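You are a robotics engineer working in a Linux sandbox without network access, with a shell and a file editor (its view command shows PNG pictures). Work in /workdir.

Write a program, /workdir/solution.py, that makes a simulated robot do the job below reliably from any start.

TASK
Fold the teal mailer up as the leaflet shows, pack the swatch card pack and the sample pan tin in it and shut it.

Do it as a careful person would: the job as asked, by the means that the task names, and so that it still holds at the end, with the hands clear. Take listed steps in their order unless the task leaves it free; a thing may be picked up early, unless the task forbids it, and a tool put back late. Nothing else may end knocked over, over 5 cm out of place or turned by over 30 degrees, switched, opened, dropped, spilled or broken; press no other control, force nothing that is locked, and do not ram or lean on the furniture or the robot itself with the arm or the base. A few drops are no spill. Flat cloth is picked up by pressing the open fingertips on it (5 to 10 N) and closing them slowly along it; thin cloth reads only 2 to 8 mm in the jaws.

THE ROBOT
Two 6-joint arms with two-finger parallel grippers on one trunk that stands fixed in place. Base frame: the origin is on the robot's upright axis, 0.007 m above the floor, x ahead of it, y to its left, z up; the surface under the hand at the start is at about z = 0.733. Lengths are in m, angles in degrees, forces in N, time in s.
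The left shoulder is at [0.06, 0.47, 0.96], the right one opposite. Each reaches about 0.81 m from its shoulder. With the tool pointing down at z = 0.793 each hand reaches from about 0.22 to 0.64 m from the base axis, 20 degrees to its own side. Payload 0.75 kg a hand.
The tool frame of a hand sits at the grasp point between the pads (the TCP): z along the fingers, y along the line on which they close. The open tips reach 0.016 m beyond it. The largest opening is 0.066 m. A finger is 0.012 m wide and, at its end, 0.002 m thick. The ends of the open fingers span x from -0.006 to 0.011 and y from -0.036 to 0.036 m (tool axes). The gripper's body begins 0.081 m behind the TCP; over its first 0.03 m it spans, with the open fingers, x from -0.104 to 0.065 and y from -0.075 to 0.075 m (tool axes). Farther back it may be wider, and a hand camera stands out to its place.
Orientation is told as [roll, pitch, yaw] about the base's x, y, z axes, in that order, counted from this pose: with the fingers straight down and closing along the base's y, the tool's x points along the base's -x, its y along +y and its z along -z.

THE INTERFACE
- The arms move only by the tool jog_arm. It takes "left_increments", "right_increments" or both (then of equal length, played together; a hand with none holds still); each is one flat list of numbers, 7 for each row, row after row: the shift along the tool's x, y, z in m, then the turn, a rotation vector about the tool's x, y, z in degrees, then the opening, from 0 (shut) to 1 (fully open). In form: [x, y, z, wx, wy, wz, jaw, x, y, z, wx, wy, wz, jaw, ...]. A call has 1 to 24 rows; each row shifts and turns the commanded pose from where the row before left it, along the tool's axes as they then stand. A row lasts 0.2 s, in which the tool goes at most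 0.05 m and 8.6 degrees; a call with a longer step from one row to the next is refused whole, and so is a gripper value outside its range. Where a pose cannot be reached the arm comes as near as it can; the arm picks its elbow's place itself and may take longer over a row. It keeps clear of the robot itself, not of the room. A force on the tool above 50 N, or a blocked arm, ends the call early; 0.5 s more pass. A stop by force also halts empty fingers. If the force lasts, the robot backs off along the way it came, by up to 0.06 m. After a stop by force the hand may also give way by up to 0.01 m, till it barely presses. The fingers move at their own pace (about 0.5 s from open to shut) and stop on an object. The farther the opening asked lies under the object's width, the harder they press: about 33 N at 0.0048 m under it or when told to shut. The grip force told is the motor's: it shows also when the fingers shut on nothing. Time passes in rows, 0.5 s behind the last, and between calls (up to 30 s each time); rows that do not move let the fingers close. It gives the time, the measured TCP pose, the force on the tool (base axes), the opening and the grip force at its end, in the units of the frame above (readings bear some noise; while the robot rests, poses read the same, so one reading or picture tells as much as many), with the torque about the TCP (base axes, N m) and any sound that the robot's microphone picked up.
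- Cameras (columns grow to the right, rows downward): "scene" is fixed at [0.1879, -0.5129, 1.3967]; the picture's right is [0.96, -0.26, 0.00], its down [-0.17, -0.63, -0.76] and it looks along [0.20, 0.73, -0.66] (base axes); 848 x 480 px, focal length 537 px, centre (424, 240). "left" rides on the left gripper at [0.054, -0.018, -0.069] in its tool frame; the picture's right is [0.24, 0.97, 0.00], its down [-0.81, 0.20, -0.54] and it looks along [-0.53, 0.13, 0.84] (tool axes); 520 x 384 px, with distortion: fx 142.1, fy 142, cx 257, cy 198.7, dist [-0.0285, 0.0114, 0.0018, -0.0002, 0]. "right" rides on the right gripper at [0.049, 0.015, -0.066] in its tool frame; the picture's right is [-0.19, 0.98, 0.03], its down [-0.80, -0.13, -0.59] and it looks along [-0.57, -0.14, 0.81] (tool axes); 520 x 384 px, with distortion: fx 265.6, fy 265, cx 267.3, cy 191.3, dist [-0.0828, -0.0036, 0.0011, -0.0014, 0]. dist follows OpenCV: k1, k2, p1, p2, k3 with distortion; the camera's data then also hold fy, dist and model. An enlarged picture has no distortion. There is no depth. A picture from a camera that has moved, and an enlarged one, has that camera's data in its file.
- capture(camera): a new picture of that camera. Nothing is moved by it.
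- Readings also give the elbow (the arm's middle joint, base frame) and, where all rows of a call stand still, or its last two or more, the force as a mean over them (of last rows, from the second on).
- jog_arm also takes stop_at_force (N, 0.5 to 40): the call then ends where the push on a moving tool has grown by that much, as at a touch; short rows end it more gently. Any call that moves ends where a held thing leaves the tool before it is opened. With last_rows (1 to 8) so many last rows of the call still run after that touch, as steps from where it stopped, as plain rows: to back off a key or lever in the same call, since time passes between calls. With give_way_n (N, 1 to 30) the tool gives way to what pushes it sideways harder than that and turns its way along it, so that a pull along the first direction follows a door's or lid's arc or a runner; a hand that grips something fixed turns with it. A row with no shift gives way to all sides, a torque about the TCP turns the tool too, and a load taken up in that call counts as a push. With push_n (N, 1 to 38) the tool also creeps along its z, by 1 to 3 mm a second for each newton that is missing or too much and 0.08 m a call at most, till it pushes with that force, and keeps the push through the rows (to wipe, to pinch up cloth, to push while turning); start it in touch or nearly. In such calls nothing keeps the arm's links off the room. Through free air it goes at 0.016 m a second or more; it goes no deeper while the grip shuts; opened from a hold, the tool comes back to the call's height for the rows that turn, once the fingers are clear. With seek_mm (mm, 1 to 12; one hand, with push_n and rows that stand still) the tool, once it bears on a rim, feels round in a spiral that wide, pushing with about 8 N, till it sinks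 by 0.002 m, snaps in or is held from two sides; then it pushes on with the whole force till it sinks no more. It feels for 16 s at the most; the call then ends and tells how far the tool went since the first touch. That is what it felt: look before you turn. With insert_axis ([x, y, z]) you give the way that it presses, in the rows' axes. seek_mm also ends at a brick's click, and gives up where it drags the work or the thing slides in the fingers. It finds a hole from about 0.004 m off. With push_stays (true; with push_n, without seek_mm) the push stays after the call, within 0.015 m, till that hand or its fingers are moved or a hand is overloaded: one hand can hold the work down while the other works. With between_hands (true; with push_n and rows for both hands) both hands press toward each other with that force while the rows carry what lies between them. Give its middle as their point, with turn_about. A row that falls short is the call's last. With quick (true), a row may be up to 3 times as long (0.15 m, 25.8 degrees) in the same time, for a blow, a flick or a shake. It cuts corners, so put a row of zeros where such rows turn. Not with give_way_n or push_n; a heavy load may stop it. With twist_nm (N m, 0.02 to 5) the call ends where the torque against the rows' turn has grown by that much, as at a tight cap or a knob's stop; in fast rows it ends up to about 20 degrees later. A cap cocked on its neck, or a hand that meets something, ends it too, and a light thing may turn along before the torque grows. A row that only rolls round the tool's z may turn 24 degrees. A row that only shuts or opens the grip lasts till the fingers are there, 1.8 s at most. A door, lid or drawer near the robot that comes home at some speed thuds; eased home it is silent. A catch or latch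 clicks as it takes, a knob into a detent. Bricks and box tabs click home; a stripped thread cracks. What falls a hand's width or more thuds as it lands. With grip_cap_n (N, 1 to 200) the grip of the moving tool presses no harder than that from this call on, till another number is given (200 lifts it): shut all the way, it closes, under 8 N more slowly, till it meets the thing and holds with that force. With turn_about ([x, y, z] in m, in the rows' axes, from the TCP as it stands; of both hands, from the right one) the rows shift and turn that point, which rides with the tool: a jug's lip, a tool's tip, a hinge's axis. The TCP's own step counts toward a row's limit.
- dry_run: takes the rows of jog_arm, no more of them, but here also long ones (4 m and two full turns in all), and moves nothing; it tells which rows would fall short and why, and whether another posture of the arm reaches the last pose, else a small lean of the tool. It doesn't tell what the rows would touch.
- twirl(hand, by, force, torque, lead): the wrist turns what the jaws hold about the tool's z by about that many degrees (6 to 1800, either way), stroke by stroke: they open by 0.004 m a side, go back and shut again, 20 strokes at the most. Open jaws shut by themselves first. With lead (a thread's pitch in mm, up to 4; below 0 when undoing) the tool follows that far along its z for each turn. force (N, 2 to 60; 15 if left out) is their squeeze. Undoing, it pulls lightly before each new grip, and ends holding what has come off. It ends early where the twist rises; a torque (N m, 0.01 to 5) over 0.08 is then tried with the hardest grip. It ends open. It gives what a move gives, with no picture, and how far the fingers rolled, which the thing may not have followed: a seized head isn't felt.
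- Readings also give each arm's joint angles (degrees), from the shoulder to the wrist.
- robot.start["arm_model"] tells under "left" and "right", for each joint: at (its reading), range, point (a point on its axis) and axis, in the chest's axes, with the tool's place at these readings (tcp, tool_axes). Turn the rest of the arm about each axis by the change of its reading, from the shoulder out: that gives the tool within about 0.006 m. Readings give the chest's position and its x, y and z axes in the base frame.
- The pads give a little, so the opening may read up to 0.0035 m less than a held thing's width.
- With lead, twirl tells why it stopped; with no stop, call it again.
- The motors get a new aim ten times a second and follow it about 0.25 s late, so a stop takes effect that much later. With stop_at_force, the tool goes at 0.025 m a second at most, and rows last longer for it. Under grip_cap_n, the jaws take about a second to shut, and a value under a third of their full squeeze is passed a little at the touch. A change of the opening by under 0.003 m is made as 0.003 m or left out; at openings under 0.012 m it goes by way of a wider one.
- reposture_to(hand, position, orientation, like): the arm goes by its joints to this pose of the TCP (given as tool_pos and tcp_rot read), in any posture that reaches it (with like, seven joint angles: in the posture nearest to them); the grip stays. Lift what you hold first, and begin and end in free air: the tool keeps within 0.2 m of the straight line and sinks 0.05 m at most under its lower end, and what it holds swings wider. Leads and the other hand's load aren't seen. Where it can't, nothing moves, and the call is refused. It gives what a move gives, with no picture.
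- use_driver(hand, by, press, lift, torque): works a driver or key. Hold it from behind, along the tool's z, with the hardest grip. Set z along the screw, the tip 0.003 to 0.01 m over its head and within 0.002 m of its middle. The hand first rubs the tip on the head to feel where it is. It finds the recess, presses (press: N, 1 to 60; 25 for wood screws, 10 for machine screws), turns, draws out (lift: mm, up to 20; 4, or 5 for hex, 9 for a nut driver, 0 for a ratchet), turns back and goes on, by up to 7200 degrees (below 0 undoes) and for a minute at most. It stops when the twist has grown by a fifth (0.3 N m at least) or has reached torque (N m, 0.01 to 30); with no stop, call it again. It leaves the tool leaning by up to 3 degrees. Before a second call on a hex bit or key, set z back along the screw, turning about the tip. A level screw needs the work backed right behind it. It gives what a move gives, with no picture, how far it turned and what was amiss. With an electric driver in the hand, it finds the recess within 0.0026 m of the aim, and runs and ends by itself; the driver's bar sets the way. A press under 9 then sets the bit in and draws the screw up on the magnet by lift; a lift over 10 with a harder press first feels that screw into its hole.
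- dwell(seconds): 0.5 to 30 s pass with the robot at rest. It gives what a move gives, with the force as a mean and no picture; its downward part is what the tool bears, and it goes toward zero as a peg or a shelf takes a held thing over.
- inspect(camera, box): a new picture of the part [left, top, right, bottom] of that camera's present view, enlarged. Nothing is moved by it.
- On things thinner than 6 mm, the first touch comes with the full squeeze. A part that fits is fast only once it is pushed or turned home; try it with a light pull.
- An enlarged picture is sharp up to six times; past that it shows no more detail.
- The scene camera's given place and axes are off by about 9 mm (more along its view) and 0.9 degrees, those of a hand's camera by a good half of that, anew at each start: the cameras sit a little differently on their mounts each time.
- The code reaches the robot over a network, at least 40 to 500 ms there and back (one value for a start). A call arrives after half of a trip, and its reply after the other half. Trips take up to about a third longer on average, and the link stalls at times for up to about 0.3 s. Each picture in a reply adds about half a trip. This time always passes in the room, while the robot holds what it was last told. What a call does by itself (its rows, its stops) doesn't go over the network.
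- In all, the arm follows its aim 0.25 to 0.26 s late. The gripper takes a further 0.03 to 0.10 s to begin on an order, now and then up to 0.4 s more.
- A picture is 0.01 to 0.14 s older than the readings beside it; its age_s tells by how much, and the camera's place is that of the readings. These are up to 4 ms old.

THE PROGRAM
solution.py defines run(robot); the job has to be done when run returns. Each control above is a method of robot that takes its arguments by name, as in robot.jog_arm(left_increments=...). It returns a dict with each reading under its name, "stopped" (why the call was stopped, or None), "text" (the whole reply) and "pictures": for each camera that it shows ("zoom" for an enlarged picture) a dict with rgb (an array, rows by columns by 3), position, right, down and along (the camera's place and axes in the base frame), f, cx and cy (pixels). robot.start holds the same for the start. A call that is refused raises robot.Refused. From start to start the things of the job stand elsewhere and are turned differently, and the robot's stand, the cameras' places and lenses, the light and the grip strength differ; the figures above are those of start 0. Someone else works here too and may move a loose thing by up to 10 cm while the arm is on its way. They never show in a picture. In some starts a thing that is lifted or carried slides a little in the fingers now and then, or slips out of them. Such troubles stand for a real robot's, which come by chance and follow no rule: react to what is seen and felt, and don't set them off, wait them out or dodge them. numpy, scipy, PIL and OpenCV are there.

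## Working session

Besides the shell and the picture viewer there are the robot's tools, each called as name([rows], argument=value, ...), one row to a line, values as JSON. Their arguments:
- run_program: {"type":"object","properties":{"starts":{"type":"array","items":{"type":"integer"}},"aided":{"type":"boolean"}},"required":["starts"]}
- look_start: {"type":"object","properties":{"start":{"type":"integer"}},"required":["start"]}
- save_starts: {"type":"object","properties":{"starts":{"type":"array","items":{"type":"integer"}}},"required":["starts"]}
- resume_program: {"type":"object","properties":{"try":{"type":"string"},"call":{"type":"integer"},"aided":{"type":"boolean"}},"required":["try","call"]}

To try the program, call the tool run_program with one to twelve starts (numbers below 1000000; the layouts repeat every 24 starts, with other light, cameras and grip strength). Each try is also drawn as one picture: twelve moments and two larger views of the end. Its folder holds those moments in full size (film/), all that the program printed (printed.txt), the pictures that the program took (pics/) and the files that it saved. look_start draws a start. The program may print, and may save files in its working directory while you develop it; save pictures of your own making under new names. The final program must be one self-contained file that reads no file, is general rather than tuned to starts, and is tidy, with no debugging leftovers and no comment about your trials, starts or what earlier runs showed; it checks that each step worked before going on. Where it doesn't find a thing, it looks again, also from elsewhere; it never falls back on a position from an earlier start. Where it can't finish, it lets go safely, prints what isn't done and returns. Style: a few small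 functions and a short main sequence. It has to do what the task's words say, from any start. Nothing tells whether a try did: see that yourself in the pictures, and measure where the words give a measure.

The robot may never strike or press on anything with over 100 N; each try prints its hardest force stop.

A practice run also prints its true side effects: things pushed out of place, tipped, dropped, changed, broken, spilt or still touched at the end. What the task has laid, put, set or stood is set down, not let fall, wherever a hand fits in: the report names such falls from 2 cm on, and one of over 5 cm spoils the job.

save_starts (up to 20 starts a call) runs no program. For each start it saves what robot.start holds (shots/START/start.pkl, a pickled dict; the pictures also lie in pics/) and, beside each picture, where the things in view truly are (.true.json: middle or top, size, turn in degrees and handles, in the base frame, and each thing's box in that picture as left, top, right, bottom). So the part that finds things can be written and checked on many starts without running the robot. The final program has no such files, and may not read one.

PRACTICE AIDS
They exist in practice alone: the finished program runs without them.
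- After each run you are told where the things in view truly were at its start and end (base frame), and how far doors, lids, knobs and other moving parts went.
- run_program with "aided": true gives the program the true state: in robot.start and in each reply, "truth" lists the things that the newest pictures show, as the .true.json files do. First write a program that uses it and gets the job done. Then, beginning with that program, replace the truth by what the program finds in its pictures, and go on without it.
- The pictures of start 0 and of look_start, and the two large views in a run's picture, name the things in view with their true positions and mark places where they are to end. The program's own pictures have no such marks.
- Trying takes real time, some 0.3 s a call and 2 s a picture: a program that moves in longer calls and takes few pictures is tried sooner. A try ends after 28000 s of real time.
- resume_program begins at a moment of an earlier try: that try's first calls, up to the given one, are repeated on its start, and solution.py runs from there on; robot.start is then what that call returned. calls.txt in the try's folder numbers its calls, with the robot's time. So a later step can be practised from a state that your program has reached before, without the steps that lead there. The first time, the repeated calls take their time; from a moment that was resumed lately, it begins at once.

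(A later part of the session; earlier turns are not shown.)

```bash
cd /workdir && cat src/k_place.py src/l_holds.py src/m_main.py src/f_walls.py
```

```text
# ---------------------------------------------------------------- making room and bringing the mailer to hand

WORKPLACE = (368, -28, -94), (404, 28, -86)  # between these x, y and yaw both hands reach all of the mailer
PIVOT = pose([0, 45, 0])
OPEN_BOX = {name: 90 for name in PANELS if name not in ("lid", "tuck", ("wing", 1), ("wing", -1))}
LOW_HANDS = np.vstack([plane_grid(np.arange(*xs, 6), np.arange(*ys, 6), 0).reshape(-1, 3) for xs, ys in (
    ((-276, 128), (-140, 152)), ((-345, 346), (-24, 25)), ((140, 179), (122, 181)))])  # where they pass low while folding
HANDY = (abs(TABLE_GRID[..., 0] - 450) < 170) & (abs(norm(abs(TABLE_GRID[..., :2]) - shoulder(-1)[:2], axis=2) - 420) < 160)


def route(start, middle, goal):
    """Poses that shift the mailer's pivot to a spot, turn it there and shift it on to its goal."""
    first, last = place_of(start @ PIVOT), place_of(goal @ PIVOT)
    last[2] = first[2] + wrap(last[2] - first[2])
    keys = np.array([first, [*middle, first[2]], [*middle, last[2]], last])
    steps = [v for a, b in zip(keys, keys[1:]) for v in np.linspace(a, b, int(norm((b - a) / [10, 10, 3]) + 0.9), endpoint=False)]
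    return np.array([laid(*v, start[2, 3]) for v in steps + [last]]) @ inv(PIVOT)


def plan(job, top):
    """The mailer's way to the place of work, as far as the leaflet allows; that place; and [(thing, spot)] to move first."""
    def weigh(work, path):
        swept = np.vstack([carry(T, rim) for T in path])
        away = distance_to(np.vstack([swept, carry(work, LOW_HANDS)]))
        cost = len(path) + 8 * max(16 - leaflet[cells(swept)].min(), 0) + 8 * max(70 - inland[cells((path @ PIVOT)[:, :3, 3])].min(), 0)
        moves = []
        for item, other in (job.items, job.items[::-1]):
            if away[cells(carry(item.pose, 1.2 * item.length * LABEL))].min() < 8 or hemmed(item, work):
                spots = TABLE_GRID[HANDY & (away > 60) & (inland > 48) & (distance_to(other.pose[None, :3, 3]) > 110)]
                efforts = norm(spots[:, :2] - item.pose[:2, 3], axis=1) / 10 + np.maximum(80 - inland[cells(spots)], 0) / 3
                cost += 15 + efforts.min(initial=1000)
                moves += [(item, spots[efforts.argmin()])] if len(spots) else []
        return cost, path, work, moves

    def hemmed(item, work):
        return best_clasp(item.pose, cloud(work, OPEN_BOX))[0] < 4 < best_clasp(item.pose, cloud(work, {}))[0]

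    inland, leaflet = distance_to(~top), distance_to(~top & (TABLE_GRID[..., 0] > 520))
    rim = cloud(np.eye(4), job.angles)
    rim, options = rim[rim[:, 2] < 30], []
    for y in {np.clip(job.frame[1, 3], -20, 20), -15, 15}:
        work = laid(385 if inland[cells(np.array([330, y]))] > 45 else 398, y, -90, job.frame[2, 3])
        goal = max((pose(-back * X) @ work for back in range(0, 86, 5)), key=lambda T: min(leaflet[cells(carry(T, rim))].min(), 16))
        middles = [*product(range(310, 421, 22), range(-160, 161, 40)), *((T @ PIVOT)[:2, 3] for T in (job.frame, goal))]
        options += [weigh(work, route(job.frame, middle, goal)) for middle in middles]
    return min(options, key=lambda option: option[0])[1:]


def move_aside(job, item, spot, work):
    if s := pick(job, item):
        options = [laid(*spot[:2], yaw, job.frame[2, 3]) @ CLASP for yaw in range(0, 360, 15)]
        T = max(options, key=lambda T: room(s, T, cloud(work, OPEN_BOX)))
        job.rig.travel(s, pose(42 * Z) @ T, 0)
        if holds_item(job, s):
            set_down(job, s, T, 60 * Z)


def probe(job, s, T):
    """Presses the shut fingertips down at a pose on the mailer. Gives the height at which they stop."""
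    job.rig.move({s: job.frame @ pose(14 * Z) @ T}, {s: 0})
    job.rig.settle(s, job.frame @ pose(7 * Z) @ T)
    job.rig.move({s: [job.frame @ pose(-2 * Z) @ T] * 2}, step=2)
    return job.hand(s)[2, 3]


def work_loose(job, s):
    """Spreads and rocks the fingertips till no slot holds them."""
    arm = job.rig.arms[s]
    T = pose(6 * Z) @ arm.aim
    job.rig.move({s: T}, step=3)
    job.grip(s, 30)
    for angle in np.linspace(4, 8, 20):
        if arm.width > 8:
            return
        job.rig.move({s: [T @ nudge([0, 0, 16, *(angle * axis)]) @ pose(-16 * Z) for axis in (X, -X, Y, -Y)] + [T]}, turn=3)
    raise Trouble("the fingertips are stuck in the mailer's slot")


def drag(job, path):
    """Wedges the fingertips into a slot of the base and slides the mailer along a path, as far as that arm reaches."""
    def stroke(s, T):
        return list(takewhile(lambda frame: slack(s, frame @ T) > 0, path))

    rig = job.rig
    slots = [(s, tip([76.75 * x, 0, 0], tool(-Z, e * X))) for s, x, e in product((1, -1), repeat=3)]
    s, T = max(slots, key=lambda slot: len(stroke(*slot)) + slack(slot[0], job.frame @ slot[1]) / 100)
    frames = stroke(s, T)
    if not frames:
        raise Trouble("the mailer lies out of reach")
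    rig.travel(s, in_reach(s, job.frame @ pose(120 * Z) @ T), OPEN, parked(s))
    if not job.locate(rig.look(s)) or norm((job.frame - path[0])[:2, 3]) > 15:
        return
    beside = probe(job, s, pose(-8 * X) @ T)
    for dx in (0.5, 2.5, -1.5, 4.5, -3.5):
        if wedged := probe(job, s, pose(dx * X) @ T) < beside - 1.5:
            rig.move({s: [frame @ pose(-0.5 * Z) @ T for frame in frames]}, step=6, turn=3)
            job.frame = frames[-1]
        work_loose(job, s)
        if wedged:
            break
    job.shift(s, 60 * Z)


def set_out(job):
    """Brings the mailer to where both hands can work on it, with the things to pack out of the way."""
    for _ in range(14):
        views = look_for_items(job)
        covered = (panel_at(carry(inv(job.frame), TABLE_GRID)) > 0) | (distance_to(np.array([item.pose[:3, 3] for item in job.items])) < 40)
        path, work, moves = plan(job, table_top(views, job.frame[2, 3], covered))
        if moves:
            move_aside(job, *moves[0], work)
        elif (abs(place_of(inv(path[-1]) @ job.frame)) > [10, 12, 3]).any():
            drag(job, path)
        else:
            return
    raise Trouble("the mailer couldn't be brought within reach of both hands")



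# ---------------------------------------------------------------- holding the mailer for the other hand

def hold_flat(job, s):
    """Holds the mailer down by a flat side panel."""
    T = tip([128, 0, CARD], lean(42, 0, 90))
    set_out(job)
    job.way_out = [pose(3 * Z) @ T, pose(50 * Z) @ T]
    job.press(s, T, 8, 60)
    job.look(-s)
    return norm((job.hand(s) - T)[:3, 3]) < 15


def hold_front(job, s, x=22, slant=38, height=42, entry=88):
    """Pinches the front wall, sets it upright, draws the mailer back if it has strayed and presses it down."""
    def at(angle, up):
        return panel_poses({"front": angle})["front"] @ tip([x, -51.5 - up, CARD / 2], tool([-sin(slant), cos(slant), 0], Z))

    job.look(s)
    out = pose(52 * (cos(entry) - cos(job.angles["front"])) * Y)
    job.way_out = [at(88, height), at(entry, height + 6), at(entry, 77)]
    job.travel(s, out @ at(entry, 85), 56)
    job.go(s, [out @ at(entry, height + 6), at(88, height)])
    job.settle(s, at(88, height))
    job.grip(s, 0)
    job.frame = laid(*np.clip(place_of(job.frame), *WORKPLACE), job.frame[2, 3])
    job.go(s, [at(88, height), at(88, height - 6)], step=5)
    job.look(-s, {"front": 88})
    return norm((job.hand(s) - at(88, height))[:3, 3]) < 8


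def let_go(job, s):
    job.go(s, job.way_out[0])
    job.grip(s, max(50, job.rig.arms[s].jaw))
    job.go(s, job.way_out[1:])
    job.travel(s, ASIDE, OPEN)


@contextmanager
def holding(hold, job, s, *arguments):
    def take_hold(job):
        return hold(job, s, *arguments) or let_go(job, s)

    insist(take_hold, job)
    yield
    let_go(job, s)


# ---------------------------------------------------------------- the job

def fold_walls(job):
    with holding(hold_flat, job, 1):
        insist(start_wall, job, -1, "back")
    with holding(hold_flat, job, 1):
        insist(start_wall, job, -1, "front")
        for wall in ("front", "back"):
            insist(overbend_wall, job, -1, wall, 155)
        for wall in ("back", "front"):
            insist(fold_ear, job, -1, wall, 145)


def fold_sides(job):
    with holding(hold_front, job, -1):
        for wall in ("back", "front"):
            insist(fold_ear, job, 1, wall, 145)
        insist(stand_back_wall, job, 1)
        insist(raise_side, job, 1)
        insist(roll_side, job, 1)
    with holding(hold_front, job, 1):
        insist(raise_side, job, -1)
        insist(roll_side, job, -1)


def crease_lid(job):
    with holding(hold_front, job, -1):
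        insist(fold_tuck, job, 112)
        insist(fold_wing, job, 1, 150)
    with holding(hold_front, job, 1, 10, 8, 36, 72):
        insist(fold_wing, job, -1, 150)


def shut_lid(job):
    job.travel(-1, ASIDE, 0)
    job.look(1)
    lower_lid(job)
    tuck_in(job)
    job.travel(1, ASIDE, 0)
    job.look(-1, {"lid": 90, "tuck": 88})


STAGES = [fold_walls, fold_sides, pack, crease_lid, shut_lid]

# ---------------------------------------------------------------- the front and back walls

END = {"front": -1, "back": 1}


def ear_grip(wall, angle, ear, slant, flip):
    """The hand's pose with a wall's ear between its fingers, which slant in from the ear's top corner."""
    R = tool([-cos(slant), -END[wall] * sin(slant), 0], flip * Z)
    name = wall + " ear", 1
    return panel_poses({wall: angle, name: ear})[name] @ tip([98, END[wall] * 90, CARD / 2], R)


def start_wall(job, s, wall):
    """Lifts a wall's ear off the table, pinches it and raises the wall by it."""
    def grip(a, ear):
        return ear_grip(wall, a, ear, slant, 1)

    y, (slant, angle, ear) = END[wall] * 90, {"back": (22, 82, 22), "front": (8, 60, 56)}[wall]
    if job.angles[wall + " ear", s] < 9:
        lift_edge(job, s, (80, END[wall] * 76), 47)
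    R = grip(0, 50)[:3, :3]
    job.travel(s, tip([137, y, 40], R, -10), 20)
    job.settle(s, tip([137, y, 5], R, -10))
    job.go(s, [tip([80 + r * cos(a), y, CARD / 2 + r * sin(a)], R, -10)
               for a, r in ((4, 40), (15, 36), (25, 30), (35, 24), (45, 18))], step=5)
    job.go(s, [grip(0, 50)] * 3, 0)
    job.go(s, [grip(a, np.interp(a, [10, angle], [50, ear])) for a in sweep(0, angle)], step=5, turn=3)
    job.wait(20)
    job.go(s, [grip(0.8 * angle, 15 + ear / 2), grip(0.57 * angle, 30)], step=5, turn=3)
    job.grip(s, 20)
    job.go(s, grip(0.57 * angle, 30) @ pose(-50 * Z))
    job.look(s, {wall: 0.53 * angle, (wall + " ear", s): 27})
    return job.angles[wall] > 20


def overbend_wall(job, s, wall, angle):
    """Cranks a raised wall over to an angle by its ear and holds it there, so that its crease takes a set."""
    def grip(a):
        return ear_grip(wall, a, np.interp(a, [now, max(105, now + 5), 130], [ear, -5, -22]), 37, -END[wall])

    now, ear = job.angles[wall], job.angles[wall + " ear", s]
    job.travel(s, grip(now) @ pose(-50 * Z), 24)
    job.settle(s, grip(now))
    job.grip(s, 0)
    job.go(s, [grip(a) for a in sweep(now, 120)], step=5, turn=3)
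    job.go(s, [grip(a) for a in sweep(120, angle)], step=5, turn=3)
    job.wait(30)
    job.go(s, grip(angle))
    job.go(s, [grip(a) for a in sweep(angle, 105)] + [ear_grip(wall, 90, -8, 37, -END[wall])], step=5, turn=3)
    job.grip(s, 24)
    job.go(s, ear_grip(wall, 90, -8, 37, -END[wall]) @ pose(-50 * Z))
    job.look(s, {wall: 85, (wall + " ear", s): -4, (wall + " ear", -s): -10})
    return job.angles[wall] > 76
```

```bash
cd /workdir && cat src/c_vision.py
```

```text
# ---------------------------------------------------------------- pictures

class View:
    """A picture with its lens model and the camera's pose."""

    def __init__(self, picture):
        self.lens = picture
        u, _, v = np.linalg.svd(np.c_[picture["right"], picture["down"], picture["along"]])
        self.told = self.pose = pose(1000 * np.array(picture["position"]), u @ v)
        self.rgb = cv2.GaussianBlur(picture["rgb"].astype(np.float32), (0, 0), 0.8)
        red, cyan = self.rgb[..., 0], self.rgb[..., 1:].mean(2)
        self.teal = (cyan - red) / (cyan + 15) > 0.2
        self.dark = (self.rgb.max(2) < 70) & ~self.teal
        bright = self.rgb.max(2)
        drab = np.uint8((2 * bright - self.rgb.min(2) < 0.6 * np.percentile(bright[::4, ::4], 90)) & ~self.teal)
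        self.robot = cv2.dilate(cv2.erode(drab, np.ones((7, 7))), np.ones((11, 11))) > 0
        self.card = np.where(self.robot, 0, np.where(self.teal, 1, -1)).astype(np.float32)  # yes, no or hidden
        self.size = np.array(self.teal.shape[::-1])

    def pixels(self, local):
        """Pixels of points in the camera's frame, and which of them are in the picture."""
        xy = local[:, :2] / np.maximum(local[:, 2:], 1)
        seen = local[:, 2] > 10
        if "dist" in self.lens:
            k1, k2, p1, p2, _ = self.lens["dist"]
            x, y = np.clip(xy, -3, 3).T
            r2 = x * x + y * y
            seen &= (r2 < 4) & (1 + 3 * k1 * r2 + 5 * k2 * r2 ** 2 > 0.35)
            gain = 1 + k1 * r2 + k2 * r2 ** 2
            xy = np.c_[x * gain + 2 * p1 * x * y + p2 * (r2 + 2 * x * x),
                       y * gain + 2 * p2 * x * y + p1 * (r2 + 2 * y * y)]
        uv = xy * [self.lens["f"], self.lens.get("fy", self.lens["f"])] + [self.lens["cx"] - 0.5, self.lens["cy"] - 0.5]
        return uv, seen & (uv > 3).all(1) & (uv < self.size - 4).all(1)

    def project(self, points):
        return self.pixels(carry(inv(self.pose), points))

    def sample(self, image, uv, seen):
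        """The image's values at these pixels, and zero where they aren't seen."""
        u, v = np.where(seen[:, None], uv + 0.5, 0).astype(int).T
        return (image[v, u].T * seen).T

    def evidence(self):
        """+1 on teal card, -1 on anything else, 0 where the robot may be in the way."""
        return np.where(self.teal, 1.0, np.where(self.dark, 0.0, -1.0))

    def profiles(self, local, tangents, normals, reach):
        """Colours across model edges (camera frame): pixels, image normals, offsets, colours, which are seen."""
        uv, seen = self.pixels(local)
        along = self.pixels(local + tangents)[0] - uv
        across = np.c_[along[:, 1], -along[:, 0]] / (norm(along, axis=1, keepdims=True) + 1e-9)
        across *= np.sign(((self.pixels(local + normals)[0] - uv) * across).sum(1))[:, None]
        offsets = np.arange(-reach, reach + 0.1, 0.5)
        grid = np.clip(uv[:, None] + across[:, None] * offsets[:, None], -10, 2000).astype(np.float32)
        colours = cv2.remap(self.rgb, grid[..., 0], grid[..., 1], cv2.INTER_LINEAR, borderMode=cv2.BORDER_REPLICATE)
        return uv, across, offsets, colours, seen


def plane_grid(xs, ys, z):
    x, y = np.meshgrid(xs, ys, indexing="ij")
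    return np.stack([x, y, np.full(x.shape, z)], -1).astype(float)


def search_mailer(views, angles, guesses, table):
    """The mailer's rough pose: the one, from the best of some guesses (x, y, yaw), that is teal within and not around."""
    def score(v):
        return sum(view.sample(view.card, *view.project(carry(laid(*v, table), points))) for view in views) @ signs

    within, around = cloud(np.eye(4), angles, 12), cloud(np.eye(4), angles, -12)
    around = around[(around[:, 2] < 5) & ~on_blank(around)]
    points, signs = np.vstack([within, around]), np.r_[np.ones(len(within)), -np.ones(len(around))]
    best = sorted(guesses, key=score)[-20:]
    return laid(*max((climb(score, np.array(v, float), range(3), (16, 8, 4, 2, 1)) for v in best), key=score), table)


def match_rim(view, blank, reach):
    """Finds the flat blank's rim (blank: its pose in the camera's frame) within reach pixels of where it should be."""
    turn = blank[:3, :3].T
    uv, across, offsets, colours, found = view.profiles(
        carry(blank, RIM), np.cross(Z, RIM_NORMALS) @ turn, RIM_NORMALS @ turn, reach + 5)
    around = (cv2.dilate(view.teal.astype(np.uint8), np.ones((21, 21))) > 0) & ~view.teal & ~view.dark
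    teal, table = np.median(view.rgb[view.teal][::7], 0), unit(np.median(view.rgb[around][::3], 0))
    axis = teal - table * (teal @ table)
    level = colours @ axis / (axis @ teal)
    drop = level[:, :-2] - level[:, 2:]
    rows, k = np.arange(len(RIM)), 8 + drop[:, 8:-8].argmax(1)
    window = np.arange(-5, 6)
    weight = np.maximum(drop[rows[:, None], k[:, None] + window] - 0.3 * drop[rows, k][:, None], 0)
    shift = offsets[k + 1] + 0.5 * (weight @ window) / (weight.sum(1) + 1e-9)
    found &= (level[rows, k - 7] > 0.4) & (level[rows, k + 9] < 0.25) & (colours[rows, k + 9].max(1) > 80)
    return found, (uv + across * shift[:, None])[found], across[found]


def fit_blank(view, blank, slack):
    """Pose of the flat blank in the camera's frame with its covariance, from a guess up to slack degrees off."""
    if view.teal.sum() < 1500:
        return None
    guess = inv(view.pose) @ blank
    probes = carry(guess, np.vstack([RIM[::2] + d * RIM_NORMALS[::2] for d in (-18, -6, 6, 18)]))
    expected, evidence = np.where(on_blank(carry(inv(guess), probes)), 1, -1), view.evidence()

    def agreement(turn):
        uv, seen = view.pixels(probes @ turn.T)
        return (view.sample(evidence, uv, seen) * expected - 0.5 * seen).sum()

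    steps = np.arange(-slack, slack + 0.1, max(1.0, slack / 7))
    fit = pose(R=max((rot([a, b, 0]) for a in steps for b in steps), key=agreement)) @ guess
    for reach in (12, 8, 4, 2):
        found, uv, across = match_rim(view, fit, reach)
        if found.sum() < 70:
            return None
        result = least_squares(lambda v: ((view.pixels(carry(nudge(v) @ fit, RIM[found]))[0] - uv) * across).sum(1),
                               np.zeros(6), loss="cauchy", f_scale=reach / 4, max_nfev=12)
        fit = nudge(result.x) @ fit
    if np.median(abs(result.fun)) > 0.45:
        return None
    return fit, inv(result.jac.T @ result.jac + 1e-6 * np.eye(6))


def match_edges(view, poses, reach):
    """Seeks the edges of the mailer (poses: its panels' in the camera's frame) within reach pixels.

    Gives (panels, points, pixels, image normals) of those found, how far off each was, and how many were missed."""
    panels, points, along, out = visible_edges(poses)
    uv, across, offsets, colours, seen = view.profiles(fold(poses, panels, points), along, out, reach + 4)
    grid = np.clip(uv[:, None] + across[:, None] * offsets[:, None], -10, 2000).astype(np.float32)
    card = cv2.remap(view.card, grid[..., 0], grid[..., 1], cv2.INTER_NEAREST)
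    ends = card[:, 6:-10] - card[:, 7:-9] == 2
    rows, k = np.arange(len(uv)), 8 + np.where(ends, abs(offsets[8:-8]), np.inf).argmin(1)
    seen &= card[:, abs(offsets) <= 2].all(1)
    found = seen & ends.any(1)
    window = colours[rows[:, None], k[:, None] + np.arange(-6, 5)]
    step = window[:, :1] - window[:, -1:]
    share = np.clip(((window - window[:, -1:]) * step).sum(2) / ((step ** 2).sum(2) + 1), 0, 1)
    shift = offsets[k] - 3.25 + 0.5 * share.sum(1)
    return (panels[found], points[found], (uv + across * shift[:, None])[found], across[found]), shift[found], (seen & ~found).sum()


def coverage(view, poses):
    """How many more pixels of the mailer's silhouette are teal than are not."""
    mask = np.zeros(view.card.shape, np.uint8)
    for T, (*_, outline) in zip(poses, PANELS.values()):
        corners = view.pixels(carry(T, np.c_[outline, np.full(len(outline), CARD / 2)]))[0]
        cv2.fillPoly(mask, [np.int32(np.clip(corners + 0.5, -3000, 3000))], 1)
    return (mask * view.card).sum()


def climb(score, v, free, steps):
    """Raises a score by stepping the free entries of v."""
    best = score(v)
    for step in steps:
        before = None
        while best != before:
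            before = best
            for change in np.vstack([step * np.eye(len(v))[free], -step * np.eye(len(v))[free]]):
                if (value := score(v + change)) > best:
                    best, v = value, v + change
    return v


def fit_mailer(view, frame, angles, doubts):
    """Fits the mailer's place to a picture, and the creases named in doubts, which may be about that many degrees off.

    Gives the frame, the angles and the share of its edges that were found."""
    spread = np.r_[40, 40, 1, 0.6, 0.6, 15, list(doubts.values())]
    start = inv(view.pose) @ frame
    pixel = norm(start[:3, 3]) / view.lens["f"]

    def bent(v):
        return {**angles, **{name: angles[name] + d for name, d in zip(doubts, v[6:])}}

    def poses(v):
        return stack(start @ nudge(v), bent(v))

    def by_shape(v):
        return coverage(view, poses(v)) * pixel ** 2 / 30 - 2 * ((v / spread) ** 2).sum()

    def by_edges(v):
        _, shifts, missed = match_edges(view, poses(v), 4)
        return (1 - (shifts / 4) ** 2).sum() - missed / 2 + by_shape(v)

    def refine(v, reaches):
        for reach in reaches:
            (panels, points, uv, across), _, _ = match_edges(view, poses(v), reach)

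            def misfit(w):
                off = ((view.pixels(fold(poses(w), panels, points))[0] - uv) * across).sum(1) / (reach / 3)
                return np.r_[0.6 * np.sign(off) * np.sqrt(np.log1p(off ** 2)), w / spread]
            v = least_squares(misfit, v + 1e-3, x_scale=spread, max_nfev=200, method="lm", ftol=1e-3).x
        return v

    free = np.flatnonzero(spread > 10)
    v = climb(by_shape, np.zeros(len(spread)), free, (16, 8, 4, 2, 1))
    for _ in range(2):
        for k in free[3:]:
            v = max([v] + [np.r_[v[:k], d, v[k + 1:]] for d in np.arange(-25 - angles[list(doubts)[k - 6]], 31, 3)], key=by_edges)
        v = max((refine(np.r_[v[0], v[1] + d, v[2:]], (6, 4, 2)) for d in (-7, 0, 7)), key=by_edges)
    _, shifts, missed = match_edges(view, poses(v), 2)
    return frame @ nudge(v[:6] * [1, 1, 0, 0, 0, 1]), bent(v), len(shifts) / (len(shifts) + missed + 10)



LABEL = plane_grid(np.linspace(-0.27, 0.27, 28), np.linspace(-0.45, 0.45, 46), 0.24).reshape(-1, 3)  # in a thing's lengths
PAINTS = np.array([(240, 240, 235), (70, 150, 215), (85, 85, 220), (243, 230, 95), (243, 185, 95), (235, 90, 120), (238, 85, 70)])
LABEL_COLOURS = PAINTS[np.where(abs(LABEL[:, 0] - 0.12) < 0.12, np.floor(LABEL[:, 1] / 0.146 + 4).astype(int) % 7, 0)]
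Item = namedtuple("Item", "match pose length")


def fit_item(view, guesses, table):
    """Fits the label, with its row of paint swatches, that the things to pack bear; guesses are (x, y, yaw)."""
    def match(v):
        colours = view.sample(view.rgb, *view.project(carry(laid(*v[:3], table), LABEL * v[3])))
        seen, known = (unit((c - c.mean(0)).ravel()) for c in (colours, LABEL_COLOURS))
        return seen @ known - ((v[3] - 74) / 70) ** 2

    v = climb(match, max((np.r_[guess, 74] for guess in guesses), key=match), range(4), (6, 3, 1.5, 0.7))
    return Item(match(v), laid(*v[:3], table), v[3])


def find_items(views, table):
    """The two things to pack, as far as they are seen."""
    grid, found, items = plane_grid(np.arange(150, 800, 3), np.arange(-700, 700, 3), table + 18), [], []
    for view in views:
        red, green, blue = view.sample(view.rgb, *view.project(grid.reshape(-1, 3))).T.reshape(3, *grid.shape[:2])
        blueness = cv2.blur(blue - np.maximum(red, green), (3, 3))
        peaks = (blueness == cv2.dilate(blueness, np.ones((21, 21)))) & (blueness > 12)
        for spot in grid[peaks][np.argsort(-blueness[peaks])[:6]]:
            found.append(fit_item(view, [(*(spot - rot(yaw * Z) @ [9, -16, 0])[:2], yaw) for yaw in range(0, 360, 15)], table))
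    for item in sorted(found, key=lambda item: -item.match):
        if item.match > 0.65 and all(norm((item.pose - other.pose)[:2, 3]) > 35 for other in items):
            items.append(item)
    return items[:2]


CELL = 8
TABLE_GRID = plane_grid(np.arange(0, 900, CELL), np.arange(-760, 760, CELL), 0)


def cells(points):
    return tuple(np.clip((points[..., :2] - TABLE_GRID[0, 0, :2]) / CELL + 0.5, 0, np.array(TABLE_GRID.shape[:2]) - 1).astype(int).T)


def distance_to(marked):
    """How far each cell of the table's grid is from the marked cells, or from a list of points."""
    grid = np.ones(TABLE_GRID.shape[:2], np.uint8)
    grid[marked if marked.dtype == bool else cells(marked)] = 0
    return CELL * cv2.distanceTransform(grid, cv2.DIST_L2, 5)


def table_top(views, table, covered):
    """The cells that look like the table round the covered cells, and join up with those."""
    near, votes = distance_to(covered).ravel(), np.zeros(covered.size)
    for view in views:
        uv, seen = view.project(TABLE_GRID.reshape(-1, 3) + table * Z)
        seen &= ~view.sample(view.robot, uv, seen)
        colour, ring = np.log(view.sample(view.rgb, uv, seen) + 10), seen & (near > 10) & (near < 70)
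        if ring.sum() > 60:
            off = colour - np.median(colour[ring], 0)
            votes += seen * np.where((off.std(1) < 0.06) & (abs(off.mean(1)) < 0.28), 1, -1.2)
    top = cv2.medianBlur(np.uint8((votes > 0) | (near < 17)).reshape(covered.shape), 5)
    parts = cv2.connectedComponents(top)[1]
    return np.isin(parts, parts[covered])
```

```bash
cd /workdir && cat src/g_sides.py src/h_lid.py src/i_items.py; cat dev/devtools.py dev/tail.py; cat st lg mk.sh
```

```text
# ---------------------------------------------------------------- the ears and the side walls

def fold_ear(job, s, wall, angle):
    """Sweeps an ear of an upright wall round to an angle with a fingertip, and holds it there."""
    def at(turn, gap=0.0, out=38):
        poses = panel_poses({wall: job.angles[wall], (wall + " ear", 1): turn})
        azimuth = 4 if e < 0 else np.interp(turn, [0, 100], [0, -22])
        return tip(carry(poses[wall + " ear", 1], [80 + out, e * 84, -gap]), lean(52, azimuth, 15 * e))

    e, now = END[wall], job.angles[wall + " ear", s]
    job.travel(s, at(now, 18, 70) @ pose(-20 * Z), 0)
    job.go(s, at(now, 18))
    job.go(s, [at(turn, 2) for turn in sweep(now, angle)], step=8)
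    job.wait(25)
    job.go(s, [at(turn, 2) for turn in sweep(angle, 55)], step=8)
    job.go(s, at(55, 2) @ pose(-45 * Z))
    job.look(s, {wall: 78, (wall + " ear", s): 85})
    return job.angles[wall + " ear", s] > 76


def stand_back_wall(job, s):
    """Pushes the back wall upright from behind."""
    def at(angle, gap=0.0):
        return tip(carry(panel_poses({"back": angle})["back"], [64, 100, -gap]), lean(62, 28, 214))

    job.travel(s, at(70, 22) @ pose(-75 * Z), 0)
    job.go(s, at(70, 22))
    job.go(s, [at(75), at(92), at(70, 22)], step=5)
    job.go(s, at(70, 22) @ pose(-75 * Z))
    job.look(s, {"back": 84})
    return job.angles["back"] > 78


def astride(x, z, tilt=0, jaw=0, y=0):
    """The hand over a side wall, leaning away from the lid, with its inner fingertip at x and z."""
    return tip([x, y, z], rot((30 - 0.6 * max(tilt, 0)) * X) @ lean(tilt), jaw / 2)


def raise_side(job, s):
    """Lifts a side flap and pushes it up with the back of a finger until its outer wall stands."""
    if job.angles["inner", s] < 8:
        lift_edge(job, s, (148.1, -27), 54.9)
    job.travel(s, astride(214, 45, 47), 0)
    job.settle(s, astride(213, 5, 47))
    job.go(s, [astride(83.3 + r * cos(a), r * sin(a), 47) for a, r in zip(sweep(2.6, 108), np.linspace(111, 94, 15))], step=5)
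    job.wait(20)
    job.go(s, [astride(110, 90, 47), astride(150, 65, 47), astride(200, 80, 47)], step=8)
    job.look(s, {("outer", s): 50, ("inner", s): 20})
    return job.angles["outer", s] > 35


def crease_top(job, s):
    """Stands a raised outer wall up and folds the strip along its top over."""
    job.travel(s, astride(190, 60, 47), 0)
    job.settle(s, astride(150, 40, 47))
    job.go(s, [astride(83.3 + 70.6 * cos(a), CARD / 2 + 70.6 * sin(a), 47) for a in sweep(40, 92)], step=4)
    job.go(s, [astride(x, z, 47) for x, z in ((76, 70), (70, 67), (68, 60), (68, 53))], step=2)
    job.wait(20)
    job.go(s, [astride(x, z, 47) for x, z in ((72, 70), (100, 72), (145, 50))], step=5)


def roll_inner(job, s):
    """Holds the outer wall up with one finger and rolls the inner wall down with the other, till its tab meets the base."""
    def rolled(angle):
        x, z = 77.5 - 46 * cos(angle) - 1.5 * sin(angle), 61.5 - 46 * sin(angle) + 1.5 * cos(angle)
        tilt = np.interp(angle, [-55, -20, 0, 50], [58, 35, 25, 0])
        jaw = min((86 - x) / cos(tilt), OPEN)
        return astride(x, z, tilt, jaw, -tilt / 6), jaw

    first = rolled(-55)[0]
    job.follow(s, [(pose(offset) @ first, OPEN) for offset in ([62, 0, 0], [40, 0, -4], [20, 0, -1], [0, 0, 0])], step=5)
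    job.follow(s, [rolled(angle) for angle in sweep(-55, 76)], step=3)
    job.go(s, [astride(79, 17)] * 3, 0, step=2)


def latch_inner(job, s):
    """Pinches a rolled wall shut at its foot and draws its tab down into the slot."""
    for _ in range(4):
        job.go(s, astride(78, 11), 24, step=2)
        job.go(s, [astride(79, 11), astride(79, 11)])
        job.go(s, [astride(80, 11)] * 4, 0)
        if job.grip(s, 0) < 10.5:
            break
    job.grip(s, 0, grip_cap_n=6)
    height = job.hand(s)[2, 3]
    for _ in range(6):
        job.shift(s, -4 * Z, step=2)
        if "click" in job.rig.reply["text"] or job.hand(s)[2, 3] < height - 4:
            break
    job.go(s, astride(80, 11), step=4)
    job.grip(s, 30, grip_cap_n=200)
    job.shift(s, 70 * Z)
    job.look(s, {("outer", s): 90, ("top", s): 85, ("inner", s): 93, "back": 88})
    return job.angles["outer", s] > 80


def press_top(job, s):
    """Presses a rolled wall's tab right home."""
    job.travel(s, astride(77, 100), 0)
    job.settle(s, astride(77, 68))
    job.go(s, [astride(77, 50), astride(77, 50), astride(77, 80)], step=3)
    job.look(s, {("outer", s): 90, ("top", s): 92, ("inner", s): 88})
    return job.angles["outer", s] > 80


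def roll_side(job, s):
    """Rolls a raised side flap over the ears and latches it."""
    crease_top(job, s)
    roll_inner(job, s)
    if not (latch_inner(job, s) and press_top(job, s)):
        return False
    for name in ("outer", "top", "inner", "front ear", "back ear"):
        job.angles[name, s] = 90
        del job.play[name, s]
    job.play.update(front=1.5, back=1.5)
    return True


# ---------------------------------------------------------------- the lid

def behind_wing(lid, wing, gap, out=40, up=55):
    poses = panel_poses({"back": 89, "lid": lid, ("wing", 1): wing})
    return tip(carry(poses["wing", 1], [72 + out, 109.4 + up, -gap]), lean(74, np.interp(wing, [0, 150], [9, -15]), 6))


def fold_wing(job, s, angle):
    """Sweeps a wing of the upright lid forward with a fingertip."""
    lid, now = job.angles["lid"], job.angles["wing", s]
    job.travel(s, behind_wing(lid, now, 18, 75), 0)
    job.settle(s, behind_wing(lid, now, 18))
    job.go(s, [behind_wing(lid, turn, 2) for turn in sweep(now, angle)], step=8)
    job.wait(25)
    job.go(s, [behind_wing(lid, turn, 2) for turn in sweep(angle, 60)] + [behind_wing(lid, 60, 50)], step=8)
    job.look(s, {("wing", s): 89})
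    return job.angles["wing", s] > 72


def fold_tuck(job, angle):
    """Pinches the tuck flap from its side and bends it forward."""
    def grip(turn, down=0):
        poses = panel_poses({**job.angles, "tuck": turn})
        return pose(-down * Z) @ poses["tuck"] @ tip([42, 240, CARD / 2], tool([-cos(22), -sin(22), 0], -Z))

    now = job.angles["tuck"]
    job.travel(1, grip(now) @ pose(-55 * Z), 30)
    job.settle(1, grip(now))
    job.grip(1, 0)
    job.go(1, [grip(turn, 5) for turn in sweep(now, angle)], step=5, turn=3)
    job.wait(15)
    job.go(1, [grip(turn, 2) for turn in sweep(angle, 0.56 * angle)], step=5, turn=3)
    job.grip(1, 24)
    job.go(1, grip(0.56 * angle) @ pose(-60 * Z))
    job.look(1, {"lid": 3, "tuck": 0.56 * angle})
    return job.angles["tuck"] > 50


def on_tuck(lid, tuck, out, gap=2):
    poses = panel_poses({"back": 89.5, "lid": lid, "tuck": tuck})
    return tip(carry(poses["tuck"], [3, 209.3 + out, -gap]), lean(*(np.interp(lid, [0, 50], ends) for ends in ((30, 47), (-50, -80), (70, 95)))))


def on_lid(lid, gap=2, out=70):
    return tip(carry(panel_poses({"back": 89.5, "lid": lid})["lid"], [3, 109.4 + out, -gap]), lean(42, 20, -15))


def lower_lid(job):
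    """Pushes the lid half down by the root of its tuck flap, and lays the other hand on it."""
    lid, tuck = job.angles["lid"], job.angles["tuck"]
    job.travel(1, on_tuck(lid, tuck, 16, 30), 0)
    job.settle(1, on_tuck(lid, tuck, 16, 10))
    job.go(1, [on_tuck(turn, tuck + 8, 16, -1) for turn in sweep(lid, 58)], step=3)
    job.travel(-1, on_lid(58, 40), 0)
    job.go(-1, on_lid(58, 8))
    job.go(-1, on_lid(58, -1), step=3)
    job.go(1, on_tuck(58, tuck, 16, 20))


def tuck_in(job):
    """Bends the tuck flap in behind the front wall while the other hand presses the lid down."""
    tuck = job.angles["tuck"]
    job.go(1, on_tuck(58, tuck, 38, 20))
    job.go(1, [on_tuck(56, turn, 38) for turn in sweep(tuck, 122)], step=4)
    for lid, turn, out in ((62, 122, 35), (68, 122, 29), (73, 122, 22)):
        job.rig.move({1: job.world(1, on_tuck(lid, turn, out)), -1: job.world(-1, on_lid(lid, -2))}, step=2)
    job.shift(1, [0, -30, 20], [40, -40, 60], step=6)
    job.go(-1, [on_lid(turn, -3) for turn in sweep(73, 92)], step=3)
    job.wait(30)
    job.shift(-1, 50 * Z)


# ---------------------------------------------------------------- the things to pack

CLASP = tip([0, 2, 5], rot(17 * X) @ tool(-Z, X))  # the hand round a thing's long sides, in the thing's frame


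def room(s, T, mailer):
    """How much a hand has to spare on its way down to a pose, at the robot and at these points of the mailer."""
    def spare(T):
        points = carry(inv(T), mailer)[:, None]
        return min(slack(s, T), np.maximum(HAND[:, 0] - points, points - HAND[:, 1]).max(2).min())
    return min(spare(pose(z * Z) @ T) for z in (0, 35, 70))


def best_clasp(place, mailer):
    """(room, side, pose) of the best way to take a thing that lies at this pose."""
    options = [(s, place @ laid(0, 0, turn, 0) @ CLASP) for s in (1, -1) for turn in (0, 180)]
    return max(((room(s, T, mailer), s, T) for s, T in options), key=lambda option: option[0])


def push(job, item):
    """Pushes a thing that can't be taken where it lies toward the middle of the nearer arm's reach."""
    def stroke(heading, tilt, turn):
        frame = laid(x, y, heading, job.frame[2, 3])
        behind = abs(frame[:3, 0] @ item.pose[:3, :2]) @ [0.34, 0.5] * item.length
        return [frame @ tip([along - behind, 0, 7], rot(tilt * Y) @ rot(turn * Z) @ DOWN) for along in (-8 - max(tilt, 0) / 3, 45)]

    rig, (x, y, _) = job.rig, place_of(item.pose)
    s = 1 if y < 0 else -1
    options = product(atan2(-330 * s - y, 400 - x) + np.arange(-45, 46, 15), (0, 15, 25, 35, 42), (0, 180))
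    first, last = max((stroke(*option) for option in options), key=lambda way: min(room(s, T, mailer_of(job)) for T in way))
    rig.travel(s, first @ pose(-90 * Z), 24, parked(s))
    rig.settle(s, pose(22 * Z) @ first)
    rig.move({s: [first, last, blend(last, first, 0.15), pose(50 * Z) @ last]}, step=5)


def mailer_of(job):
    return cloud(job.frame, job.angles)


def pick(job, item):
    """Lifts a thing by its long sides. Gives the hand's side, or None if it has to be looked for anew."""
    rig = job.rig
    spare, s, T = best_clasp(item.pose, mailer_of(job))
    if spare < 0:
        return push(job, item)
    rig.travel(s, pose(70 * Z) @ T, OPEN, parked(s))
    rig.settle(s, pose(35 * Z) @ T)
    seen = fit_item(rig.look(s), [place_of(item.pose)], job.frame[2, 3])
    if seen.match > 0.45 and norm(seen.pose - item.pose) < 12:
        T = seen.pose @ inv(item.pose) @ T
        rig.move({s: [pose(20 * Z) @ T, T]}, step=5)
        job.grip(s, 0, grip_cap_n=14)
        if not 34 < job.grip(s, 0) < 58:
            job.grip(s, OPEN, grip_cap_n=200)
    rig.move({s: pose(42 * Z) @ T}, step=8)
    return s if holds_item(job, s) else None


def holds_item(job, s):
    return job.rig.arms[s].jaw == 0 and job.rig.arms[s].width > 34


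def set_down(job, s, T, way_up):
    job.rig.move({s: [pose(-Z) @ T] * 2}, step=5)
    job.grip(s, job.rig.arms[s].width + 9)
    job.rig.move({s: pose(way_up) @ T}, step=8, grip_cap_n=200)


def shove(job, s, start, end):
    """Pushes a thing along the mailer's floor, away from the hand's side."""
    def at(x, z):
        return pose([x, 2, z]) @ CLASP
    job.go(s, at(start, 75), 0)
    job.go(s, [at(start, 5), at(end, 5), at(end + 5, 5), at(end + 5, 80)], step=5)


def put_in(job, s, packed):
    """Sets the thing in a hand down in the mailer, beside those at these x."""
    width = job.rig.arms[s].width + 1
    T = pose([np.copysign(47 - width / 2, -s * packed[0] if packed else -1), 4, CARD]) @ CLASP
    job.shift(s, 45 * Z, step=12)
    job.rig.travel(s, job.world(s, pose([100, -12, 85]) @ T)[0], 0, job.world(s, pose([270, -20, 100]) @ T)[0])
    job.go(s, pose([0, -12, 80]) @ T, step=12)
    job.settle(s, pose(68 * Z) @ T)
    if holds_item(job, s):
        set_down(job, s, job.world(s, T)[0], [-8, 0, 80])
        if not packed:
            shove(job, s, width - 33, width - 62)
    job.shift(s, [30, -17, 10], [190, -17, 30])


def look_for_items(job):
    for offset in (0, 70, -60, 150):
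        views = job.look_round(offset=offset)
        if len(job.items) == 2:
            return views
    raise Trouble("one of the things to pack wasn't found")


def pack(job):
    for _ in range(10):
        look_for_items(job)
        places = [place_of(inv(job.frame) @ item.pose) for item in job.items]
        outside = [item for item, (x, y, _) in zip(job.items, places) if abs(x) > 80 or abs(y) > 50]
        if not outside:
            return
        job.look(1)
        job.rig.travel(1, parked(1), OPEN)
        if s := pick(job, max(outside, key=lambda item: item.length)):
            put_in(job, s, [x for x, y, _ in places if abs(x) <= 80 and abs(y) <= 50])
    raise Trouble("the things couldn't be packed")


import pickle, os, time, json
np.set_printoptions(precision=1,suppress=True,linewidth=200)
SHORT={'front wall':'front','back wall':'back','lid':'lid','tuck flap':'tuck'}
for _n,_s in(('right',1),('left',-1)):
    for _a,_b in(('front ear','front ear'),('back ear','back ear'),('lid wing','wing'),('outer wall','outer'),('wall top','top'),('inner wall','inner')): SHORT[_n+' '+_a]=(_b,_s)
def nm(k): return k if isinstance(k,str) else ('R' if k[1]>0 else 'L')+{'front ear':'fe','back ear':'be'}.get(k[0],k[0][:3])
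class Spy:
    def __init__(s,robot):
        s._r=robot; s.start=robot.start; s.Refused=robot.Refused; s.truth={}; s.n=0; s.t=0; s.fresh=set(); s._note(robot.start)
    def _note(s,r):
        s.t=r.get('t',s.t)
        if r.get('truth'):
            s.fresh=set()
            for t in r['truth']:
                k=t['name'].replace('teal mailer ',''); k=SHORT.get(k,k); s.truth[k]=t; s.fresh.add(k)
    def __getattr__(s,name):
        def f(**k):
            r=getattr(s._r,name)(**k); s.n+=1; s._note(r)
            if name=='jog_arm':
                x=[l for l in r['text'].split('\n') if not l.startswith(('left_','right_','chest','t:')) and 'allow' not in l]
                if x:
                    if 'left the tool' not in x[0]: step_note('  !!',s.n,' | '.join(x).replace('approached as far as the arm can','').replace('(1 is at the shoulder)','')[:170])
            return r
        return f
    def angles(s): return ' '.join(f"{nm(k)}={t['now']:.0f}{'' if k in s.fresh else '?'}" for k,t in sorted(s.truth.items(),key=lambda a:nm(a[0])) if 'now' in t and abs(t['now'])>.5)
    def changes(s):
        old=s.__dict__.setdefault('shown',{}); out=[]
        for k,t in sorted(s.truth.items(),key=lambda a:nm(a[0])):
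            if 'now' in t and abs(t['now']-old.get(k,0))>1.2: old[k]=t['now']; out.append(f"{nm(k)}={t['now']:.0f}")
        return ' '.join(out)
    def box(s):
        t=s.truth['teal mailer']; return pose(1000*np.array(t['centre'])-1.5*Z,rot(t['yaw']*Z))
class _P(pickle.Pickler):
    def persistent_id(s,o): return o.__name__ if isinstance(o,type) and globals().get(o.__name__) is o and o.__module__==__name__ else None
class _U(pickle.Unpickler):
    def persistent_load(s,n): return globals()[n]
def dump(o,path):
    with open(path,'wb') as f: _P(f).dump(o)
def load(path): return _U(open(path,'rb')).load()
def checkpoint(name,spy,rig,**kw):
    rig.move({s:a.aim for s,a in rig.arms.items()})
    r=rig.robot; rig.robot=None
    dump((rig,spy.n,spy.truth,kw),name+'.ck'); rig.robot=r
    step_note('CK',name,spy.n,f't{spy.t:.0f}')
def restore(path,spy):
    rig,spy.n,truth,kw=load('/workdir/runs/'+path+'.ck'); rig.robot=spy; spy.truth={**truth,**spy.truth}
    if type(spy._r).__name__=='Mock': spy._r.mock(rig)
    st=spy.start; first=pickle.load(open('/workdir/shots/%s/start.pkl'%path.split('/')[0].split('start')[1],'rb')); spy.start=first
    new=Rig(spy); spy.start=st
    for a,b in((rig,new),(rig.arms[1],new.arms[1]),(rig.arms[-1],new.arms[-1])):
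        for k,v in b.__dict__.items(): a.__dict__.setdefault(k,v)
    return rig,kw
VERBOSE=False
class Lab:
    def __init__(s,robot,ck=None):
        global TRACE
        s.spy=Spy(robot); s.state=None; s.t0=time.time()
        if ck: s.rig,kw=restore(ck,s.spy); s.__dict__.update(kw)
        else: s.rig=Rig(s.spy); s.B=survey(s.rig)
        s.aided=bool(s.spy.truth)
        if not hasattr(s,'T2W'): s.T2W=s.B@inv(s.spy.box()) if s.aided else None
        s.job=Job(s.rig,s.B); s.job.__dict__.update(s.state or {}); TRACE=s
    def true(s):
        if MOCK or not s.aided: return s.job.frame,dict(s.job.angles)
        return s.T2W@s.spy.box(),{**s.job.angles,**{k:t['now'] for k,t in s.spy.truth.items() if 'now' in t}}
    def item(s,name):
        t=s.spy.truth[name]; l,w,h=1000*np.array(t['size']); return s.T2W@pose(1000*np.array(t['centre'])-h/2*Z,rot((t['yaw']-90)*Z)),(w,l,h)
    def sync(s):
        B,A=s.true(); B[2,3]=s.job.frame[2,3]; s.job.frame=B; s.job.angles=A
    def zoom(s,p=(0,20,50),size=330):
        v=View(s.spy.start['pictures']['scene']) if 'scene' in s.spy.start.get('pictures',{}) else s.rig.look_from_scene()
        v.pose=v.told@nudge(s.rig.scene_error); P=carry(s.job.frame,[p]); uv=v.project(P)[0][0]; r=size/2*537/norm(P[0]-v.pose[:3,3])
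        s.spy.inspect(camera='scene',box=[int(x) for x in(*np.maximum(uv-[r*1.33,r],0),*np.minimum(uv+[r*1.33,r],v.size))])
    def ck(s,name): checkpoint(name,s.spy,s.rig,B=s.job.frame,T2W=s.T2W,state={k:v for k,v in s.job.__dict__.items() if k!='rig'})
    def stages(s,first=None,last=None):
        names=[f.__name__ for f in STAGES]
        for f in STAGES[names.index(first) if first else 0:names.index(last)+1 if last else None]:
            s.ck(f.__name__); f(s.job)
        s.zoom()
TRACE=None; TIP={1:(2.6,0,16),-1:(2.6,0,16)}
_play=Rig.play
def who(n=1):
    import traceback
    return [f'{f.name}:{f.lineno}' for f in traceback.extract_stack() if callable(globals().get(f.name)) and f.name[0]!='_' and f.name not in('who','insist','holding')][-n]
def _traced(rig,paths,**o):
    L=TRACE
    if L: before=L.true(); hands={h:(a.aim,a.jaw) for h,a in rig.arms.items()}
    ok=None
    try: _play(rig,paths,**o)
    except Trouble as e: ok=e
    if L:
        pickle.dump((f'{L.spy.n} {who()}',paths,hands,before,L.true()),open('moves.pkl','ab'))
        B=L.job.frame; D=inv(B)@L.true()[0]; i=lambda v:' '.join(f'{x:.0f}' for x in v); out=f'{L.spy.n}'
        w=who().split(':')[0]
        if w!=L.__dict__.get('last'): out+=' ['+w+']'; L.last=w
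        for h in paths:
            a=rig.arms[h]; f=lambda T:carry(inv(B)@T,TIP[h])
            out+=f" {'RL'[h<0]}({i(f(a.aim))}) e({i(f(a.now())-f(a.aim))}) F({i(a.force@B[:3,:3])}) w{a.width:.0f}"
        if L.aided: out+=f" box({i(D[:3,3])} y{rotvec(D[:3,:3])[2]:.0f} t{L.spy.truth['teal mailer']['tilt']}) "+L.spy.changes()
        print(re.sub(r'-0([ )])',r'0\1',out),*re.findall(r'heard: \w+',rig.reply['text']),file=open('log.txt','a'))
    if ok: raise ok
_fit=fit_mailer
def fit_mailer(view,frame,angles,doubts):
    L=TRACE
    if MOCK: return frame,angles,1
    F,A,q=_fit(view,frame,angles,doubts)
    if L:
        B,T=L.true(); D=place_of(inv(B)@F)
        pickle.dump(dict(n=L.spy.n,views=[(view.lens,view.pose,view.side)],prior=(frame,dict(angles)),loose=doubts,true=(B,T),hands={h:(a.now(),a.width) for h,a in L.rig.arms.items()}),open('looks.pkl','ab'))
        old=L.__dict__.setdefault('told',{}); out=[]
        for k in A:
            if abs(T[k]-old.get(k,0))>2.5 or abs(A[k]-T[k])>4 and k in doubts: out.append(f'{nm(k)}={T[k]:.0f}'+f'({A[k]-T[k]:+.0f})'*int(abs(A[k]-T[k])>2.5)); old[k]=T[k]
        step_note(L.spy.n,who(2).split(':')[0],'RL'[view.side<0],f'q{100*q:.0f}',*(['d',D.round().astype(int)] if abs(D).max()>1.5 else []),*out)
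    return F,A,q
_ov=Rig.overview
def _overview(rig,table,sides,offset):
    V=_ov(rig,table,sides,offset); L=TRACE
    if L and not MOCK:
        pickle.dump(dict(n=L.spy.n,views=[(v.lens,v.pose,v.side) for v in V],frame=L.job.frame,angles=dict(L.job.angles),true=L.true(),items=[L.item(n) for n in('swatch card pack','sample pan tin') if n in L.spy.truth]),open('over.pkl','ab'))
    return V
Rig.overview=_overview
_lr=Job.look_round
def _look_round(job,*a,**k):
    V=_lr(job,*a,**k); L=TRACE; i=lambda T:place_of(T).round().astype(int)
    if L: step_note(L.spy.n,who(2).split(':')[0],'round',i(job.frame),'err',i(inv(L.true()[0])@job.frame),*[f'{i(t.pose)}{100*t.match:.0f}' for t in job.items])
    return V
Job.look_round=_look_round
def step_note(*a):
    t=re.sub(r'\[ ','[',re.sub(' +',' ',' '.join(map(str,a)))); print(t,file=open('steps.txt','a')); note(t)
Rig.play=_traced
def note(*a): print('#',*a,file=open('log.txt','a'))
MOCK=False

_run=run
def run(robot):
    try: _run(robot); step_note('END',TRACE.spy.n,f't{TRACE.spy.t:.0f} real{time.time()-TRACE.t0:.0f}')
    except Exception as e:
        import traceback; step_note('TROUBLE',type(e).__name__,str(e)[:90],*[f'{f.name}:{f.lineno}' for f in traceback.extract_tb(e.__traceback__)[2:9]])
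        if MOCK: raise
        if TRACE: TRACE.zoom()
#!/bin/bash
n=${1:-$(ls /workdir/runs | tail -1 | cut -c1-3)}
for d in /workdir/runs/${n}*; do echo "== $(basename $d)"; cat $d/steps.txt; done
cat $(ls -d /workdir/runs/* | tail -1)/log.txt | sed "s/-0\([ )]\)/0\1/g"
#!/bin/bash
# usage: mk.sh <<EOF (run function) EOF ; mk.sh - reuses the last one
cd /workdir; [ "$1" = "-" ] || cat > dev/last_run.py
cat src/[a-y]_*.py dev/devtools.py dev/last_run.py dev/tail.py > solution.py; python3 -m py_compile solution.py && { [ -n "$NOSMOKE" ] || python3 dev/smoke.py; }
```

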